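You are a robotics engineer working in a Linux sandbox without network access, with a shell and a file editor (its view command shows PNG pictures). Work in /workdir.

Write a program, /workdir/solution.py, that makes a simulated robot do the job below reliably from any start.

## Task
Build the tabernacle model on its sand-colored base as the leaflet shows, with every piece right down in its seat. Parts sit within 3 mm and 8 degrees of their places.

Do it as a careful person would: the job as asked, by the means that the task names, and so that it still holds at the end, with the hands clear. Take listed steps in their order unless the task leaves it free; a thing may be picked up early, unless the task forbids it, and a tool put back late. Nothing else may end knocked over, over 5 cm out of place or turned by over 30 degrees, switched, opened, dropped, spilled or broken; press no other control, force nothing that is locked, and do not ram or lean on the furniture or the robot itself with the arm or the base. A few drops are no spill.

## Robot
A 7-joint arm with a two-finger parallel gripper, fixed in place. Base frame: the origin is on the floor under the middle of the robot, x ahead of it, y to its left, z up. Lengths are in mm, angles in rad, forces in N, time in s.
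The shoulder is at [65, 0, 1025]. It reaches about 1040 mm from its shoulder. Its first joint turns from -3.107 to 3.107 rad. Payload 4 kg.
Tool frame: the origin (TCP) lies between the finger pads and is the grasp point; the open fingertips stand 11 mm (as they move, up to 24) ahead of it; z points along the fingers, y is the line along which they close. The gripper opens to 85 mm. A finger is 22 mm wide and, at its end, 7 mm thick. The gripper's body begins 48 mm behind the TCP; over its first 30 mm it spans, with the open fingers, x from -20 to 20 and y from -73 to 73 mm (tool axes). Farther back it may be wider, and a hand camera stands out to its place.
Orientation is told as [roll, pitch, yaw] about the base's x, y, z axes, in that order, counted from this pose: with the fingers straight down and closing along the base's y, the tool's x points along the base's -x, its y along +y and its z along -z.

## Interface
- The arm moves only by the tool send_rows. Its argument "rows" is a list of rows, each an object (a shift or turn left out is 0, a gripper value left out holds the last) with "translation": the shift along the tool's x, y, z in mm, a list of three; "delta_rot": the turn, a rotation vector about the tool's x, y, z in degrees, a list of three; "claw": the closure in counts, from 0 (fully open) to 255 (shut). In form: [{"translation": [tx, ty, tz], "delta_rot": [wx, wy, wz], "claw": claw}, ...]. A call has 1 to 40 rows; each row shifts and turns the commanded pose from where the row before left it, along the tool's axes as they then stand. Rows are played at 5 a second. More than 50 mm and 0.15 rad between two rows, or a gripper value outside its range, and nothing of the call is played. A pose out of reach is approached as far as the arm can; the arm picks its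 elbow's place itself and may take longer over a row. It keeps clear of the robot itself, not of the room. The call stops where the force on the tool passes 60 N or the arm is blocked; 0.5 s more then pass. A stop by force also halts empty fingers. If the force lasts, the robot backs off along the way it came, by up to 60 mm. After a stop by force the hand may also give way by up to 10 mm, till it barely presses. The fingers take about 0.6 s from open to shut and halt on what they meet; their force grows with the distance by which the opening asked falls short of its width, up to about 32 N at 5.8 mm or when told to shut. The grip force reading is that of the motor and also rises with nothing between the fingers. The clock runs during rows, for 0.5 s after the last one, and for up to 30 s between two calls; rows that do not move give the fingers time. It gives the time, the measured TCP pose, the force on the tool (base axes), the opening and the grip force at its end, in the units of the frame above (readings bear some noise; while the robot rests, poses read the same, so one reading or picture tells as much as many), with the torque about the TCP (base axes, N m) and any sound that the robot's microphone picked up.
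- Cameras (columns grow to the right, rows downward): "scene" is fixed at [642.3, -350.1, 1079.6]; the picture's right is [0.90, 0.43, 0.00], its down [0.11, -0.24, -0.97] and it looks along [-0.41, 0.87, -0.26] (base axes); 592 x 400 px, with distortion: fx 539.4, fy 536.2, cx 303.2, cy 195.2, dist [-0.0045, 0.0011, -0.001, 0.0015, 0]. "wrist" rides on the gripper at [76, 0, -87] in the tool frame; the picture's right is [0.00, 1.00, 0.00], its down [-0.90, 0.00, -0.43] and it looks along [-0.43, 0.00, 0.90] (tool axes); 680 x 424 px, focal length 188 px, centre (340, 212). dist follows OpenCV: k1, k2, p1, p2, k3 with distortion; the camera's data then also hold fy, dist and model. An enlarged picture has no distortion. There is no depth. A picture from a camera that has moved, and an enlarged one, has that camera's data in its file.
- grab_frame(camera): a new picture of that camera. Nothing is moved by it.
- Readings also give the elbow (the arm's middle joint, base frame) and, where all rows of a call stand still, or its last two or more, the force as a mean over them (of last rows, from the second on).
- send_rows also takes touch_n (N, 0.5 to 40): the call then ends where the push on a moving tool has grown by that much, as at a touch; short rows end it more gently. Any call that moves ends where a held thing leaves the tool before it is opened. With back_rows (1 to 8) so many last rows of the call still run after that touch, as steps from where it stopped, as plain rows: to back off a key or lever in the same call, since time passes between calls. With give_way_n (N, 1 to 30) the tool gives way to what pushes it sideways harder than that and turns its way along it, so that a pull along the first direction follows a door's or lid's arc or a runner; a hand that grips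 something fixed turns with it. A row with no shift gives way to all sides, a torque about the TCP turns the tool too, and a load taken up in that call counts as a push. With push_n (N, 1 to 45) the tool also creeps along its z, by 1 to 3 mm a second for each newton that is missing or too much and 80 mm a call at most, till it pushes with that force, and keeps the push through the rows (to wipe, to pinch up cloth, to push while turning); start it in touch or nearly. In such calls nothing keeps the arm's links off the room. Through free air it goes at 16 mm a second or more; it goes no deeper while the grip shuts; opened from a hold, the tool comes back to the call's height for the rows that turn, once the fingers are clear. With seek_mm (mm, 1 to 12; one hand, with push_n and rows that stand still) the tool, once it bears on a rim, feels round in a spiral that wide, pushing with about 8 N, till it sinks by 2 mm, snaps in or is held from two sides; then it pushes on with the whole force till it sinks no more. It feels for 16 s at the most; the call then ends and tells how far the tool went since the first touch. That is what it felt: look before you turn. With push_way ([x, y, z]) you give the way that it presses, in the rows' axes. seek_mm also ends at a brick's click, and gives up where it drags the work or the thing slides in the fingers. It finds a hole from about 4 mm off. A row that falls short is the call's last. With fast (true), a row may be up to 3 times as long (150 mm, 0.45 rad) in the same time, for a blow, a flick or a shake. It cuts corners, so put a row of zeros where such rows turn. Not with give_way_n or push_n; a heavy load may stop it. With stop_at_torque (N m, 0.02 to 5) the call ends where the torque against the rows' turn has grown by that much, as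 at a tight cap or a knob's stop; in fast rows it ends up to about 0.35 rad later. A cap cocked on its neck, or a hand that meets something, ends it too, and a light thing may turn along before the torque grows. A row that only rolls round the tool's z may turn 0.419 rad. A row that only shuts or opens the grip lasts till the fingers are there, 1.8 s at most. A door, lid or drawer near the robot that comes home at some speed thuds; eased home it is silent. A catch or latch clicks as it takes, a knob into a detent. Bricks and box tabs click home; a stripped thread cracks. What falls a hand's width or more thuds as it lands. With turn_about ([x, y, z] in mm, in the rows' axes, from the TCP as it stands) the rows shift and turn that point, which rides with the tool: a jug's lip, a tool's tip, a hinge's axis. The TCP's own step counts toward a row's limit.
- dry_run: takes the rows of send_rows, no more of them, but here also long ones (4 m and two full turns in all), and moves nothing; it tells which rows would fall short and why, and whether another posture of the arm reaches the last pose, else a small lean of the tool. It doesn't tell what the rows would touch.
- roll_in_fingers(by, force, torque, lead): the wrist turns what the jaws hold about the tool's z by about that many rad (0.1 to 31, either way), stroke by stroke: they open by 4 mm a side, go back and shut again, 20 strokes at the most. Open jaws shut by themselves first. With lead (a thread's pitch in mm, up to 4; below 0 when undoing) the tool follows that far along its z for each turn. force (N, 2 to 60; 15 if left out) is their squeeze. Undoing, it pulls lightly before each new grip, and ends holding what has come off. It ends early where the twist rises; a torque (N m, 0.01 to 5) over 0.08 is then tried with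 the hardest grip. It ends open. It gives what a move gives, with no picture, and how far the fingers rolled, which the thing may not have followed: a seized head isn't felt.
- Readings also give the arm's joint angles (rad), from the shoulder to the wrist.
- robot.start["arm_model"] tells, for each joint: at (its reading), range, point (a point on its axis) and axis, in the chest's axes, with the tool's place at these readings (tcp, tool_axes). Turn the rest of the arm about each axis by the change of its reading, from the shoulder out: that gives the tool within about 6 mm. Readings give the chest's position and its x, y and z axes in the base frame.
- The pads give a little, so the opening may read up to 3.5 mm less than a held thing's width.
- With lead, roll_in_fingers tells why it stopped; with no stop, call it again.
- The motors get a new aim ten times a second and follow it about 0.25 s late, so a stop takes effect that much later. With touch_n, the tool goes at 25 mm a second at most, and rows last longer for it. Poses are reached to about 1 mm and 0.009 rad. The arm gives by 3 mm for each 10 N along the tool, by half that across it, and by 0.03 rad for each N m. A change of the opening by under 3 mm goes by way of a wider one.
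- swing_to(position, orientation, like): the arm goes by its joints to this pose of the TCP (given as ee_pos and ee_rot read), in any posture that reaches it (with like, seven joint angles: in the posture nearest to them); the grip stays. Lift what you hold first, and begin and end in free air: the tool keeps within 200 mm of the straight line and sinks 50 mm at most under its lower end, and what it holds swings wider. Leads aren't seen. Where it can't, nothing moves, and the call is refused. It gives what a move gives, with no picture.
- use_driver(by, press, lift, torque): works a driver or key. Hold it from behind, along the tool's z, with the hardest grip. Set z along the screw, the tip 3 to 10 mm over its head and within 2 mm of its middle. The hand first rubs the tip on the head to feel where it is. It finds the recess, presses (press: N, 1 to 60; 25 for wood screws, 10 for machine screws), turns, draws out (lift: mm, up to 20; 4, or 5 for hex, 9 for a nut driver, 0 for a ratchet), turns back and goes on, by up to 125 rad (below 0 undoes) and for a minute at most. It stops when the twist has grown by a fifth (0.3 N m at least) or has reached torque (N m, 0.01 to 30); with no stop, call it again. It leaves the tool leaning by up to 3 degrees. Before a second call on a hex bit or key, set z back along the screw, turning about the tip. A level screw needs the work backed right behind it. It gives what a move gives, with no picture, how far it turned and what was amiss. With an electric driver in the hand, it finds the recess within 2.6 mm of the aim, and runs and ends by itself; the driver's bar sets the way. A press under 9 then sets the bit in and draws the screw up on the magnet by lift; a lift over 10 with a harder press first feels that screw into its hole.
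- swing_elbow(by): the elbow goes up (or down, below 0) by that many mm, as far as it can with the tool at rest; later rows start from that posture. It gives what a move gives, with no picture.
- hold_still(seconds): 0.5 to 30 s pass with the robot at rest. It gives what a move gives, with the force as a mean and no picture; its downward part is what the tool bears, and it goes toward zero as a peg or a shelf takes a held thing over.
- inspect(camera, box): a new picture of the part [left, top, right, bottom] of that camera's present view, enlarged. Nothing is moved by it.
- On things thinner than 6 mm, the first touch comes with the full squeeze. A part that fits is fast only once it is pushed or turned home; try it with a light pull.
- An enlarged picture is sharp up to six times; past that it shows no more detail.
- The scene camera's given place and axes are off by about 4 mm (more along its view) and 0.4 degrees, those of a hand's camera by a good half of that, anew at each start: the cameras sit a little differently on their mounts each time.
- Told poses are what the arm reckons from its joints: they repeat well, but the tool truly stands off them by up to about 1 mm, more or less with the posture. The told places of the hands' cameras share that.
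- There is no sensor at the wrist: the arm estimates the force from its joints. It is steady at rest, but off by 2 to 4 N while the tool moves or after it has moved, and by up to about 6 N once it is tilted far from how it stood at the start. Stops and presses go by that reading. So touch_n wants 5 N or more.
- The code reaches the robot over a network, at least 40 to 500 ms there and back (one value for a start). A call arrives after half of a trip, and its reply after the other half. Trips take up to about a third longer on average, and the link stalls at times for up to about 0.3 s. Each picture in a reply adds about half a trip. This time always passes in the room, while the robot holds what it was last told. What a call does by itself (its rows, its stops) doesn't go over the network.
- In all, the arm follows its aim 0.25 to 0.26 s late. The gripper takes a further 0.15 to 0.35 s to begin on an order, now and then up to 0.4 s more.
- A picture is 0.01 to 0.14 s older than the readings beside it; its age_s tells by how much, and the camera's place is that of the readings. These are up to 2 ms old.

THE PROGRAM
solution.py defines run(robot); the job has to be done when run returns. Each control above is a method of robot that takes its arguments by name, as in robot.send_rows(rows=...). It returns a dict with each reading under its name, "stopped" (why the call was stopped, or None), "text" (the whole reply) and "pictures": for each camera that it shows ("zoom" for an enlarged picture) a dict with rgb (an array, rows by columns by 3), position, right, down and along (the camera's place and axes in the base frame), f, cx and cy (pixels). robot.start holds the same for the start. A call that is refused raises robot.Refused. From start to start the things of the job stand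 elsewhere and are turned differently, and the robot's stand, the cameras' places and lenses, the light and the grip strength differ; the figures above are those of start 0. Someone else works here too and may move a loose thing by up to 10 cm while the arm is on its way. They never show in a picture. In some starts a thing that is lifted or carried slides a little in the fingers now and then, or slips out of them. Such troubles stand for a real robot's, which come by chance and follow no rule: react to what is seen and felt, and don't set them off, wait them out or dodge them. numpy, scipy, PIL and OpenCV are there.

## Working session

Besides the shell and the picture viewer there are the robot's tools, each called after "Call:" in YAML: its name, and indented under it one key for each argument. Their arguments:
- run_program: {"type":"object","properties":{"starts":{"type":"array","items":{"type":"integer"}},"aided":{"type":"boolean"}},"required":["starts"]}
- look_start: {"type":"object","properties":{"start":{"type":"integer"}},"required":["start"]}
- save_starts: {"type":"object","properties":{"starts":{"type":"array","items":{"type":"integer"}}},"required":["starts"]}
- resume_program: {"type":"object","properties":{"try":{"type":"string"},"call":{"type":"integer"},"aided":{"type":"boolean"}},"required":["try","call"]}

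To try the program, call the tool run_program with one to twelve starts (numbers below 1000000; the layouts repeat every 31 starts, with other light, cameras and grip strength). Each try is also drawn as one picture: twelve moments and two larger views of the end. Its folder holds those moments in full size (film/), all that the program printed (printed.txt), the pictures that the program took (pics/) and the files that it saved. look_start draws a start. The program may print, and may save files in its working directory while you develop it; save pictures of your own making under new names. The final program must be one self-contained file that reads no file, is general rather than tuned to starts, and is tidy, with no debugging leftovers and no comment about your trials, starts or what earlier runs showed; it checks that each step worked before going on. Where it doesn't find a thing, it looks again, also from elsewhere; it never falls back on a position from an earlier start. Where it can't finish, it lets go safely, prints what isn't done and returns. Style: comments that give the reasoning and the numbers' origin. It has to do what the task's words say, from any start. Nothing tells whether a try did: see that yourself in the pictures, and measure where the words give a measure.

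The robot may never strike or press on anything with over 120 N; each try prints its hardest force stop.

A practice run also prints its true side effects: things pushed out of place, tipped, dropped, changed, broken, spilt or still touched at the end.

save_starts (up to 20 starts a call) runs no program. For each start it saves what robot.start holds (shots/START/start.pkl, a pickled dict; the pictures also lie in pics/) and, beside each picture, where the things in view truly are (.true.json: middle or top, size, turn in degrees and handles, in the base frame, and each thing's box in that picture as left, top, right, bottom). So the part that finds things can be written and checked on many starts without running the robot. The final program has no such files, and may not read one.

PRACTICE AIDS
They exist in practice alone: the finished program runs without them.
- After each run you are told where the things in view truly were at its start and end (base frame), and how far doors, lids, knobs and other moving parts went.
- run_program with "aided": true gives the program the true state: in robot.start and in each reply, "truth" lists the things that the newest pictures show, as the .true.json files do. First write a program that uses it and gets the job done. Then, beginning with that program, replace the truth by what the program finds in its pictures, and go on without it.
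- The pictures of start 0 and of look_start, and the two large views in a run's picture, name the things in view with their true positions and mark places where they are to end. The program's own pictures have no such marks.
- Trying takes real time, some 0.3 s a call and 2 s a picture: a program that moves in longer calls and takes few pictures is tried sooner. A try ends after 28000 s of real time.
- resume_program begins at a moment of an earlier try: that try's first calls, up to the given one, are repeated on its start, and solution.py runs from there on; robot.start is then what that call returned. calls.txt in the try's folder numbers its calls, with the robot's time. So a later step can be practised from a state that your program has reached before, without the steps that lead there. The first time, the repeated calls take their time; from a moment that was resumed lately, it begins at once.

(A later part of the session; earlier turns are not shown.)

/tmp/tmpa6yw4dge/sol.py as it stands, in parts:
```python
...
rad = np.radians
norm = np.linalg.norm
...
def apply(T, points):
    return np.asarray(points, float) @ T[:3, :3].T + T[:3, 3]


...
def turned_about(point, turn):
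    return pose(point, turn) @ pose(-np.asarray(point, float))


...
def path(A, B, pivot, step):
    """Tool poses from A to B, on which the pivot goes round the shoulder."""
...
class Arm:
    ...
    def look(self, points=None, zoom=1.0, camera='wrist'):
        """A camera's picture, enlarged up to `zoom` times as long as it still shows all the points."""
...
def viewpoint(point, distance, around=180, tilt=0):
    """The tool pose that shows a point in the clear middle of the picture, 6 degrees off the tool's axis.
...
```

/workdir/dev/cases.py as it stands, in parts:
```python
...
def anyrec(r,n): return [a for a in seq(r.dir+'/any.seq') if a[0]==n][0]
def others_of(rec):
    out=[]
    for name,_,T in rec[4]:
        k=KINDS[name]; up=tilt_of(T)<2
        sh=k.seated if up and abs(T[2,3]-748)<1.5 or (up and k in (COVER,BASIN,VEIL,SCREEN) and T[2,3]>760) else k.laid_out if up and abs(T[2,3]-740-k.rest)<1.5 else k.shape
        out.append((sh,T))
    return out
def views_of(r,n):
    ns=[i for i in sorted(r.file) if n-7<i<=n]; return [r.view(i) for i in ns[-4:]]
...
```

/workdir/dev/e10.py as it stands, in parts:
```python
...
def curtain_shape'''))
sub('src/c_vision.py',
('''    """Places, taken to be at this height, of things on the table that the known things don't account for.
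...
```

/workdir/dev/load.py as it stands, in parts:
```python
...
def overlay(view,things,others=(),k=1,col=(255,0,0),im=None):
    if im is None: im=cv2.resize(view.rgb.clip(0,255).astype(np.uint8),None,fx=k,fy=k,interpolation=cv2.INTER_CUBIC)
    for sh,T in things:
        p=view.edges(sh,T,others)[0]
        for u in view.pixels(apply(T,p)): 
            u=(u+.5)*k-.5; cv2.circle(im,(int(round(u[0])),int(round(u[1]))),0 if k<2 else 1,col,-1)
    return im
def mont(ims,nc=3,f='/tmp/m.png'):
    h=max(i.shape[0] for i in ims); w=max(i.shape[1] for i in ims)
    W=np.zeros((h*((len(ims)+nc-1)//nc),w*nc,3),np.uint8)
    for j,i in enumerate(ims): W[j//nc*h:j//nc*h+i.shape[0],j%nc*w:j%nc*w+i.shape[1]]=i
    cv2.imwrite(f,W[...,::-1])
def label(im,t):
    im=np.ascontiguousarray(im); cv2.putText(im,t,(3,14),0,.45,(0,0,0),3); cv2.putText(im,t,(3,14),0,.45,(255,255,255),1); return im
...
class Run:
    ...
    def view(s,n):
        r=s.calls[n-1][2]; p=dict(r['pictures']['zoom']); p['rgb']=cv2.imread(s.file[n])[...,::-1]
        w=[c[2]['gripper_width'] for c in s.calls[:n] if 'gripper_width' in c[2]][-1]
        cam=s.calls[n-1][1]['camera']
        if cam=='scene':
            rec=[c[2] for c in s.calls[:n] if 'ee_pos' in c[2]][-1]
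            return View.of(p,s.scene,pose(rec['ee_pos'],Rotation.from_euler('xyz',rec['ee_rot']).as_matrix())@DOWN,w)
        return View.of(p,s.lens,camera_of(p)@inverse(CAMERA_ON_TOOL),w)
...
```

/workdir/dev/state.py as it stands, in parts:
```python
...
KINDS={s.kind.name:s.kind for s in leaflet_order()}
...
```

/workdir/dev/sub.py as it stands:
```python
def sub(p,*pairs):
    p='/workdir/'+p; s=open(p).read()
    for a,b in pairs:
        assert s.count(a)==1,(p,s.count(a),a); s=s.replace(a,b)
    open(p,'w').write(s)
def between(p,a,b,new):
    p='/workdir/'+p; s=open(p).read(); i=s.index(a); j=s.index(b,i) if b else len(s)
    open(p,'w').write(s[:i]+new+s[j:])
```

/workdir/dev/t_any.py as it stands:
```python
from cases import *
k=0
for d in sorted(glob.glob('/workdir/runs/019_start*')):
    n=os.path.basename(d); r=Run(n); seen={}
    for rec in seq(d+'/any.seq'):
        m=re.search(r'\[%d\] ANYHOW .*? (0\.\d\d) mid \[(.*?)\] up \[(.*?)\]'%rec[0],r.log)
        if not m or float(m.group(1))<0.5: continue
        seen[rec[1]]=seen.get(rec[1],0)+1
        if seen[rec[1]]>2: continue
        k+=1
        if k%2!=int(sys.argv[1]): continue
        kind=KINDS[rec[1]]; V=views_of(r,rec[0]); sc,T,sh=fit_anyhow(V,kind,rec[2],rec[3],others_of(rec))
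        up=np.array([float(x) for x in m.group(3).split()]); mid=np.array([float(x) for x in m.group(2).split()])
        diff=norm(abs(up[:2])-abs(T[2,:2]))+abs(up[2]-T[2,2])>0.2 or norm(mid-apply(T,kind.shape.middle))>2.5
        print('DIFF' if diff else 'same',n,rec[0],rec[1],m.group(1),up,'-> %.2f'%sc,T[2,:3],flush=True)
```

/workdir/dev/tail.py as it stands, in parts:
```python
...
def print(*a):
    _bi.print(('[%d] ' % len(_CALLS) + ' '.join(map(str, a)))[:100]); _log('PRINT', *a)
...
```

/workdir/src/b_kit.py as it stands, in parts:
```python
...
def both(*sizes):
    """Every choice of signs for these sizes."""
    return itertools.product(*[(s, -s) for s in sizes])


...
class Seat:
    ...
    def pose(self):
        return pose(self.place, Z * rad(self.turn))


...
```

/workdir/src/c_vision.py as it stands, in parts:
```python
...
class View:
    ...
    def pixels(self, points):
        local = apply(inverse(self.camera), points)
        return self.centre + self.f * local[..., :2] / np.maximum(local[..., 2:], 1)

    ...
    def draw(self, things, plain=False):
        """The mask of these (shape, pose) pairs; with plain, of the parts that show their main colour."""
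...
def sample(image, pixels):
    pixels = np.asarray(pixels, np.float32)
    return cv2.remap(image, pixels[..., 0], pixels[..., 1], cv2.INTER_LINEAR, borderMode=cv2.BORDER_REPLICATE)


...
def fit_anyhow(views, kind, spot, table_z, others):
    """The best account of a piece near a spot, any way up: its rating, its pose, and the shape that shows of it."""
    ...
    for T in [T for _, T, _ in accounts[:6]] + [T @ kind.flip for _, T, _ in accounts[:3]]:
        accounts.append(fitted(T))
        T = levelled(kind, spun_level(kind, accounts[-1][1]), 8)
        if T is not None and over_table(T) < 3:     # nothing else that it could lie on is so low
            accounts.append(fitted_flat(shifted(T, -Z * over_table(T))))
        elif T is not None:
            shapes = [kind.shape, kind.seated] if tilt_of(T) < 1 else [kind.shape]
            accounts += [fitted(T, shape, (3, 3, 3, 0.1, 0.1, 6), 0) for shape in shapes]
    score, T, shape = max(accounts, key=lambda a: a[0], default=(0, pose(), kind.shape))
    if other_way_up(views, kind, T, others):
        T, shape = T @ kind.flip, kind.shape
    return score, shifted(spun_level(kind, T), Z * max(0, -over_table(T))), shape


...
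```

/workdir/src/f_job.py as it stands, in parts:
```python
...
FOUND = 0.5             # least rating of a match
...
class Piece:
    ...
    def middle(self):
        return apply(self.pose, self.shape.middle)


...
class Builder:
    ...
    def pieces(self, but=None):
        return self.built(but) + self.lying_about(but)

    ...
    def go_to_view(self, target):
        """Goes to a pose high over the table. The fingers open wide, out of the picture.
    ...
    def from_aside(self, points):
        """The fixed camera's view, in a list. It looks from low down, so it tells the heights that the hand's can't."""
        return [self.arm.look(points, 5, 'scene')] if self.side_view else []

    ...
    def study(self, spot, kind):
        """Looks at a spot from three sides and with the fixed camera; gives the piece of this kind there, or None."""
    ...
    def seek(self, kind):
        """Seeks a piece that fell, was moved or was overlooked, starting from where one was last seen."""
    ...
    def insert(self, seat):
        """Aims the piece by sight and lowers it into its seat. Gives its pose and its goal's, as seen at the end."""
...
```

```bash
cd /workdir/dev && cat > /tmp/e1.py <<'EOF'
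import sys; sys.path.insert(0,'/workdir/dev')
from sub import *
between('src/f_job.py',"    def study(self, spot, kind):","    def seek(self",
'''    def study(self, spot, kind):
        """Looks at a spot from three sides and with the fixed camera; gives the piece of this kind there, or None.

        A piece that turns out to lie well off the spot is looked at once more, in the middle of the pictures.
        """
        for _ in range(2):
            region = spot + np.array(list(both(*[kind.shape.radius + 25] * 2, 35)))
            views = []
            for around, tilt in ((90, -15), (180, 25), (270, -15)):
                self.go_to_view(viewpoint(spot, 240, around, tilt))
                views.append(self.arm.look(region, 4))
            score, T, shape = fit_anyhow(views + self.from_aside(region), kind, spot, self.table_z, self.pieces())
            piece = Piece(kind, T, shape, astray=True, studied=True)
            if score < FOUND - 0.15 or score > FOUND + 0.25 or norm((piece.middle - spot)[:2]) < 30:
                break
            spot = np.r_[piece.middle[:2], spot[2]]
        return piece if score > FOUND else None

''')
EOF
python3 /tmp/e1.py; ./build.sh; (timeout 570 python3 t_any.py 0 > /tmp/a0.txt 2>&1 & timeout 570 python3 t_any.py 1 > /tmp/a1.txt 2>&1; wait); cat /tmp/a0.txt /tmp/a1.txt
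```

```text
2462 solution.py
same 019_start0 279 veil 0.79 [-0.   -1.    0.07] -> 0.79 [0.   1.   0.07]
same 019_start0 441 laver basin 0.82 [-0.  0.  1.] -> 0.82 [ 0. -0.  1.]
same 019_start10 244 pillar 0.86 [-1.  0. -0.] -> 0.86 [-1. -0. -0.]
same 019_start16 219 pillar 0.82 [-1.  0. -0.] -> 0.82 [-1.  0. -0.]
same 019_start16 413 bronze altar 0.81 [-0.  0.  1.] -> 0.81 [0. 0. 1.]
same 019_start17 328 door screen 0.71 [ 0. -0.  1.] -> 0.71 [ 0. -0.  1.]
DIFF 019_start18 58 ark chest 0.77 [-0.  0. -1.] -> 0.77 [-0. -0.  1.]
same 019_start18 1060 pillar 0.84 [-1. -0. -0.] -> 0.84 [-1.  0. -0.]
DIFF 019_start19 160 bread table 0.67 [ 0. -1. -0.] -> 0.78 [0. 1. 0.]
DIFF 019_start19 274 incense altar 0.63 [ 1. -0.  0.] -> 0.80 [ 1.  0. -0.]
same 019_start19 442 pillar 0.81 [-1. -0.  0.] -> 0.81 [-1.  0.  0.]
same 019_start19 559 door screen 0.69 [0.   1.   0.08] -> 0.69 [0.   1.   0.08]
same 019_start2 203 pillar 0.82 [ 0. -0.  1.] -> 0.82 [0. 0. 1.]
same 019_start36 61 ark chest 0.81 [-0. -0.  1.] -> 0.82 [0. 0. 1.]
same 019_start36 493 long wall 0.78 [ 0.  1. -0.] -> 0.78 [-0. -1. -0.]
same 019_start37 430 long wall 0.86 [ 0. -0.  1.] -> 0.86 [-0.  0.  1.]
same 019_start4 99 ark cover 0.79 [ 0. -0.  1.] -> 0.79 [ 0. -0.  1.]
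same 019_start4 294 pillar 0.80 [ 0. -0.  1.] -> 0.80 [-0. -0.  1.]
same 019_start4 448 laver basin 0.77 [-0.77  0.    0.64] -> 0.77 [-0.77  0.    0.64]
same 019_start46 173 lampstand 0.66 [-0.05  0.97  0.25] -> 0.66 [-0.05  0.97  0.25]
same 019_start46 344 bread table 0.79 [-0.  0. -1.] -> 0.79 [ 0.  0. -1.]
same 019_start46 519 pillar 0.76 [-0. -0.  1.] -> 0.76 [0. 0. 1.]
same 019_start46 818 laver foot 0.75 [ 0. -0.  1.] -> 0.75 [0. 0. 1.]
DIFF 019_start46 1227 short wall 0.61 [-0.02  1.    0.06] -> 0.61 [1. 0. 0.]
same 019_start8 145 bread table 0.82 [-0. -0.  1.] -> 0.82 [-0. -0.  1.]
same 019_start8 394 bronze altar 0.84 [-0. -0.  1.] -> 0.84 [0. 0. 1.]
same 019_start8 589 long wall 0.78 [-0.16  0.99 -0.01] -> 0.78 [ 0.16 -0.99 -0.01]
same 019_start0 85 ark cover 0.85 [ 0. -0.  1.] -> 0.86 [-0. -0.  1.]
same 019_start0 371 bronze altar 0.81 [0. 0. 1.] -> 0.81 [0. 0. 1.]
same 019_start10 182 pillar 0.82 [-1.  0. -0.] -> 0.82 [-1.  0. -0.]
same 019_start16 100 lampstand 0.78 [-0.    0.99 -0.11] -> 0.78 [-0.    0.99 -0.11]
same 019_start16 366 door screen 0.71 [-0. -0.  1.] -> 0.71 [ 0. -0.  1.]
same 019_start17 166 pillar 0.88 [-1.  0. -0.] -> 0.88 [-1.  0. -0.]
same 019_start17 478 long wall 0.87 [-0. -0.  1.] -> 0.87 [-0. -0.  1.]
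same 019_start18 1033 pillar 0.85 [-1. -0. -0.] -> 0.85 [-1.  0. -0.]
same 019_start18 1197 bronze altar 0.81 [-0.  0.  1.] -> 0.81 [-0.  0.  1.]
same 019_start19 195 bread table 0.81 [-0.  0. -1.] -> 0.81 [-0.  0. -1.]
DIFF 019_start19 303 incense altar 0.83 [ 0. -1. -0.] -> 0.83 [ 1.  0. -0.]
same 019_start19 525 door screen 0.72 [-0.    1.    0.08] -> 0.72 [-0.    1.    0.08]
DIFF 019_start19 725 long wall 0.77 [-0.12  0.    0.99] -> 0.62 [-0.12 -0.14  0.98]
same 019_start2 291 veil 0.73 [ 0. -0.  1.] -> 0.73 [-0. -0.  1.]
same 019_start36 425 long wall 0.67 [0. 0. 1.] -> 0.88 [ 0. -0.  1.]
same 019_start36 565 short wall 0.69 [0.  0.1 1. ] -> 0.82 [-0.01 -0.1   1.  ]
same 019_start4 53 ark chest 0.84 [0. 0. 1.] -> 0.84 [-0. -0.  1.]
same 019_start4 227 pillar 0.77 [-0.  0.  1.] -> 0.78 [0. 0. 1.]
same 019_start4 362 door screen 0.70 [0. 0. 1.] -> 0.70 [-0. -0.  1.]
same 019_start46 127 ark cover 0.83 [ 0. -0.  1.] -> 0.83 [-0.  0.  1.]
DIFF 019_start46 240 bread table 0.60 [ 0.  0. -1.] -> 0.73 [ 0. -0.  1.]
same 019_start46 475 pillar 0.77 [-0.  0.  1.] -> 0.78 [ 0. -0.  1.]
same 019_start46 754 door screen 0.70 [-0.  0.  1.] -> 0.70 [-0.  0.  1.]
same 019_start46 1189 short wall 0.69 [0. 0. 1.] -> 0.69 [0. 0. 1.]
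same 019_start8 99 lampstand 0.81 [ 0. -0.  1.] -> 0.81 [ 0. -0.  1.]
same 019_start8 195 incense altar 0.91 [-1.  0. -0.] -> 0.91 [ 1. -0. -0.]
same 019_start8 480 short wall 0.90 [0. 0. 1.] -> 0.90 [0. 0. 1.]
```

```bash
cd /workdir/dev && cat > /tmp/t2.py <<'EOF'
import sys; sys.path.insert(0,'/workdir/dev')
from cases import *
ims=[]
for name,n in (('019_start19',725),('019_start46',1227)):
    r=Run(name); rec=anyrec(r,n); k=KINDS[rec[1]]; oth=others_of(rec); V=views_of(r,n); spot=rec[2]
    patch = spot + 0.6 * k.shape.radius * np.array(list(itertools.product((-1, 0, 1), (-1, 0, 1), [0])))
    print([1 - sample(np.float32(view.draw(oth)), view.pixels(patch)).mean() for view in V])
    sc,T,sh=fit_anyhow(V,k,rec[2],rec[3],oth); print(sc,apply(T,k.shape.middle),T[2,:3],spot)
    print(re.findall(r'\[%d\] ANYHOW.*'%n,r.log))
    for v in V:
        im=overlay(v,[(sh,T)]); ims.append(label(cv2.resize(im,(500,312),interpolation=cv2.INTER_AREA),'%s %d'%(name,n)))
mont(ims,4)
EOF
python3 /tmp/t2.py
```

```text
[np.float32(0.8888889), np.float32(0.8888889), np.float32(1.0), np.float32(0.8888889)]
0.6169645100459303 [181.38 686.63 788.78] [-0.12 -0.14  0.98] [160.72 694.94 754.78]
['[725] ANYHOW long wall 0.77 mid [177.42 682.98 788.12] up [-0.12  0.    0.99] spot [160.72 694.94 754.78] t11.0']
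[np.float32(1.0), np.float32(1.0), np.float32(1.0), np.float32(1.0)]
0.6124274729650124 [237.89 601.   778.99] [1. 0. 0.] [231.6  592.47 754.92]
['[1227] ANYHOW short wall 0.61 mid [332.78 592.02 752.81] up [-0.02  1.    0.06] spot [231.6  592.47 754.92] t10.9']
```

View /tmp/m.png

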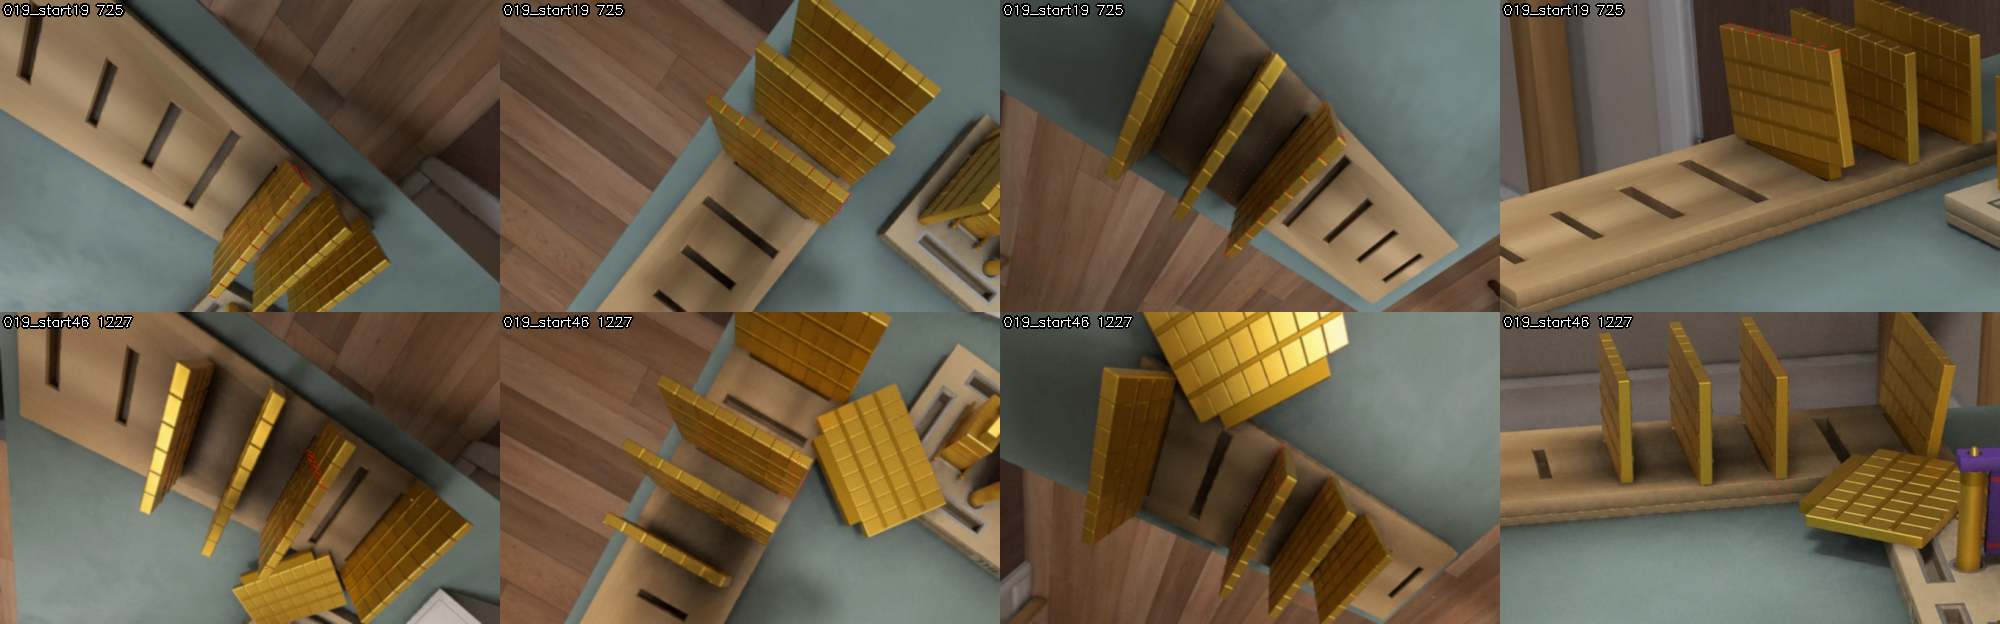

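```bash
cd /workdir/dev && cat > /tmp/e1.py <<'EOF'
import sys; sys.path.insert(0,'/workdir/dev')
from sub import *
sub('src/c_vision.py',
("""    score, T, shape = max(accounts, key=lambda a: a[0], default=(0, pose(), kind.shape))
""",
"""    score, T, shape = max(accounts, key=lambda a: a[0], default=(0, pose(), kind.shape))
    if 0.3 < score < 0.75:      # nearly right, it may be; the edges draw a fit only from a few degrees off
        tilted = [T @ turned_about(shape.middle, rad(by) * axis) for axis in (X, Y, Z) for by in (-8, 8)]
        score, T, shape = max([(score, T, shape), *map(fitted, tilted)], key=lambda a: a[0])
"""))
EOF
python3 /tmp/e1.py; ./build.sh; python3 /tmp/t2.py; sed -n '/^def fit_anyhow/,/^class Table/p' ../src/c_vision.py
```

```text
2465 solution.py
[np.float32(0.8888889), np.float32(0.8888889), np.float32(1.0), np.float32(0.8888889)]
0.6169645100459303 [181.38 686.63 788.78] [-0.12 -0.14  0.98] [160.72 694.94 754.78]
['[725] ANYHOW long wall 0.77 mid [177.42 682.98 788.12] up [-0.12  0.    0.99] spot [160.72 694.94 754.78] t11.0']
[np.float32(1.0), np.float32(1.0), np.float32(1.0), np.float32(1.0)]
0.6124274729650124 [237.89 601.   778.99] [1. 0. 0.] [231.6  592.47 754.92]
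['[1227] ANYHOW short wall 0.61 mid [332.78 592.02 752.81] up [-0.02  1.    0.06] spot [231.6  592.47 754.92] t10.9']
def fit_anyhow(views, kind, spot, table_z, others):
    """The best account of a piece near a spot, any way up: its rating, its pose, and the shape that shows of it."""
    def fitted(T, shape=kind.shape, slack=(4, 4, 4, 10, 10, 10), handicap=0.04):
        frame = pose(apply(T, shape.middle))
        fit = refine(views, shape, T, slack, others, frame, (4, 3, 2, 1.4, 1, 0.7), drift=0.7)
        return np.sqrt(fit.support) * overlap(views, shape, fit.pose, others) - handicap, fit.pose, shape

    def fitted_flat(T):     # a piece mostly comes to lie so; one that leans on something has to be borne out better
        return fitted(T, kind.shape, (3, 3, 0.1, 0.1, 0.1, 6), -0.02)

    def over_table(T):
        return lowest([(kind.shape, T)]) - table_z

    # A view in which other things cover the spot would only count against the right account.
    patch = spot + 0.6 * kind.shape.radius * np.array(list(itertools.product((-1, 0, 1), (-1, 0, 1), [0])))
    clear = [1 - sample(np.float32(view.draw(others)), view.pixels(patch)).mean() for view in views]
    views = [view for view, share in zip(views, clear) if share >= 0.35 * max(clear)]
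    starts = []
    for T in likely_poses(views, kind.shape, spot, table_z, others):
        if len(starts) < 30 and all(
                norm(apply(T, kind.shape.middle) - apply(S, kind.shape.middle)) > 6 or
                norm(turn_between(S, kind.nearest_likeness(T, S))) > rad(20) for S in starts):
            starts.append(T)
    lying = [T for T, _ in kind.at_rest(np.r_[spot[:2], table_z], 10)]
    lying = [T for view in views[:3] for score, T in slide_search(view, kind.shape, lying, 45, others, 0.8)[:3] if score > 0.6]
    accounts = sorted([*map(fitted, starts + lying), *map(fitted_flat, lying)], key=lambda a: -a[0])
    for T in [T for _, T, _ in accounts[:6]] + [T @ kind.flip for _, T, _ in accounts[:3]]:
        accounts.append(fitted(T))
        T = levelled(kind, spun_level(kind, accounts[-1][1]), 8)
        if T is not None and over_table(T) < 3:     # nothing else that it could lie on is so low
            accounts.append(fitted_flat(shifted(T, -Z * over_table(T))))
        elif T is not None:
            shapes = [kind.shape, kind.seated] if tilt_of(T) < 1 else [kind.shape]
            accounts += [fitted(T, shape, (3, 3, 3, 0.1, 0.1, 6), 0) for shape in shapes]
    score, T, shape = max(accounts, key=lambda a: a[0], default=(0, pose(), kind.shape))
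    if 0.3 < score < 0.75:      # nearly right, it may be; the edges draw a fit only from a few degrees off
        tilted = [T @ turned_about(shape.middle, rad(by) * axis) for axis in (X, Y, Z) for by in (-8, 8)]
        score, T, shape = max([(score, T, shape), *map(fitted, tilted)], key=lambda a: a[0])
    if other_way_up(views, kind, T, others):
        T, shape = T @ kind.flip, kind.shape
    return score, shifted(spun_level(kind, T), Z * max(0, -over_table(T))), shape


class Table:
```

```bash
cd /workdir/dev && cat > /tmp/e1.py <<'EOF'
import sys; sys.path.insert(0,'/workdir/dev')
from sub import *
sub('src/c_vision.py',
("""        tilted = [T @ turned_about(shape.middle, rad(by) * axis) for axis in (X, Y, Z) for by in (-8, 8)]
""",
"""        tilted = [T @ turned_about(Z * end[2], rad(by) * axis)
                  for end in (shape.low, shape.high) for axis in (X, Y) for by in (-8, 8)]
"""))
EOF
python3 /tmp/e1.py; ./build.sh; python3 /tmp/t2.py
```

```text
2466 solution.py
[np.float32(0.8888889), np.float32(0.8888889), np.float32(1.0), np.float32(0.8888889)]
0.7688986902754358 [177.41 682.97 788.12] [-0.12  0.    0.99] [160.72 694.94 754.78]
['[725] ANYHOW long wall 0.77 mid [177.42 682.98 788.12] up [-0.12  0.    0.99] spot [160.72 694.94 754.78] t11.0']
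[np.float32(1.0), np.float32(1.0), np.float32(1.0), np.float32(1.0)]
0.6124274729650124 [237.89 601.   778.99] [1. 0. 0.] [231.6  592.47 754.92]
['[1227] ANYHOW short wall 0.61 mid [332.78 592.02 752.81] up [-0.02  1.    0.06] spot [231.6  592.47 754.92] t10.9']
```

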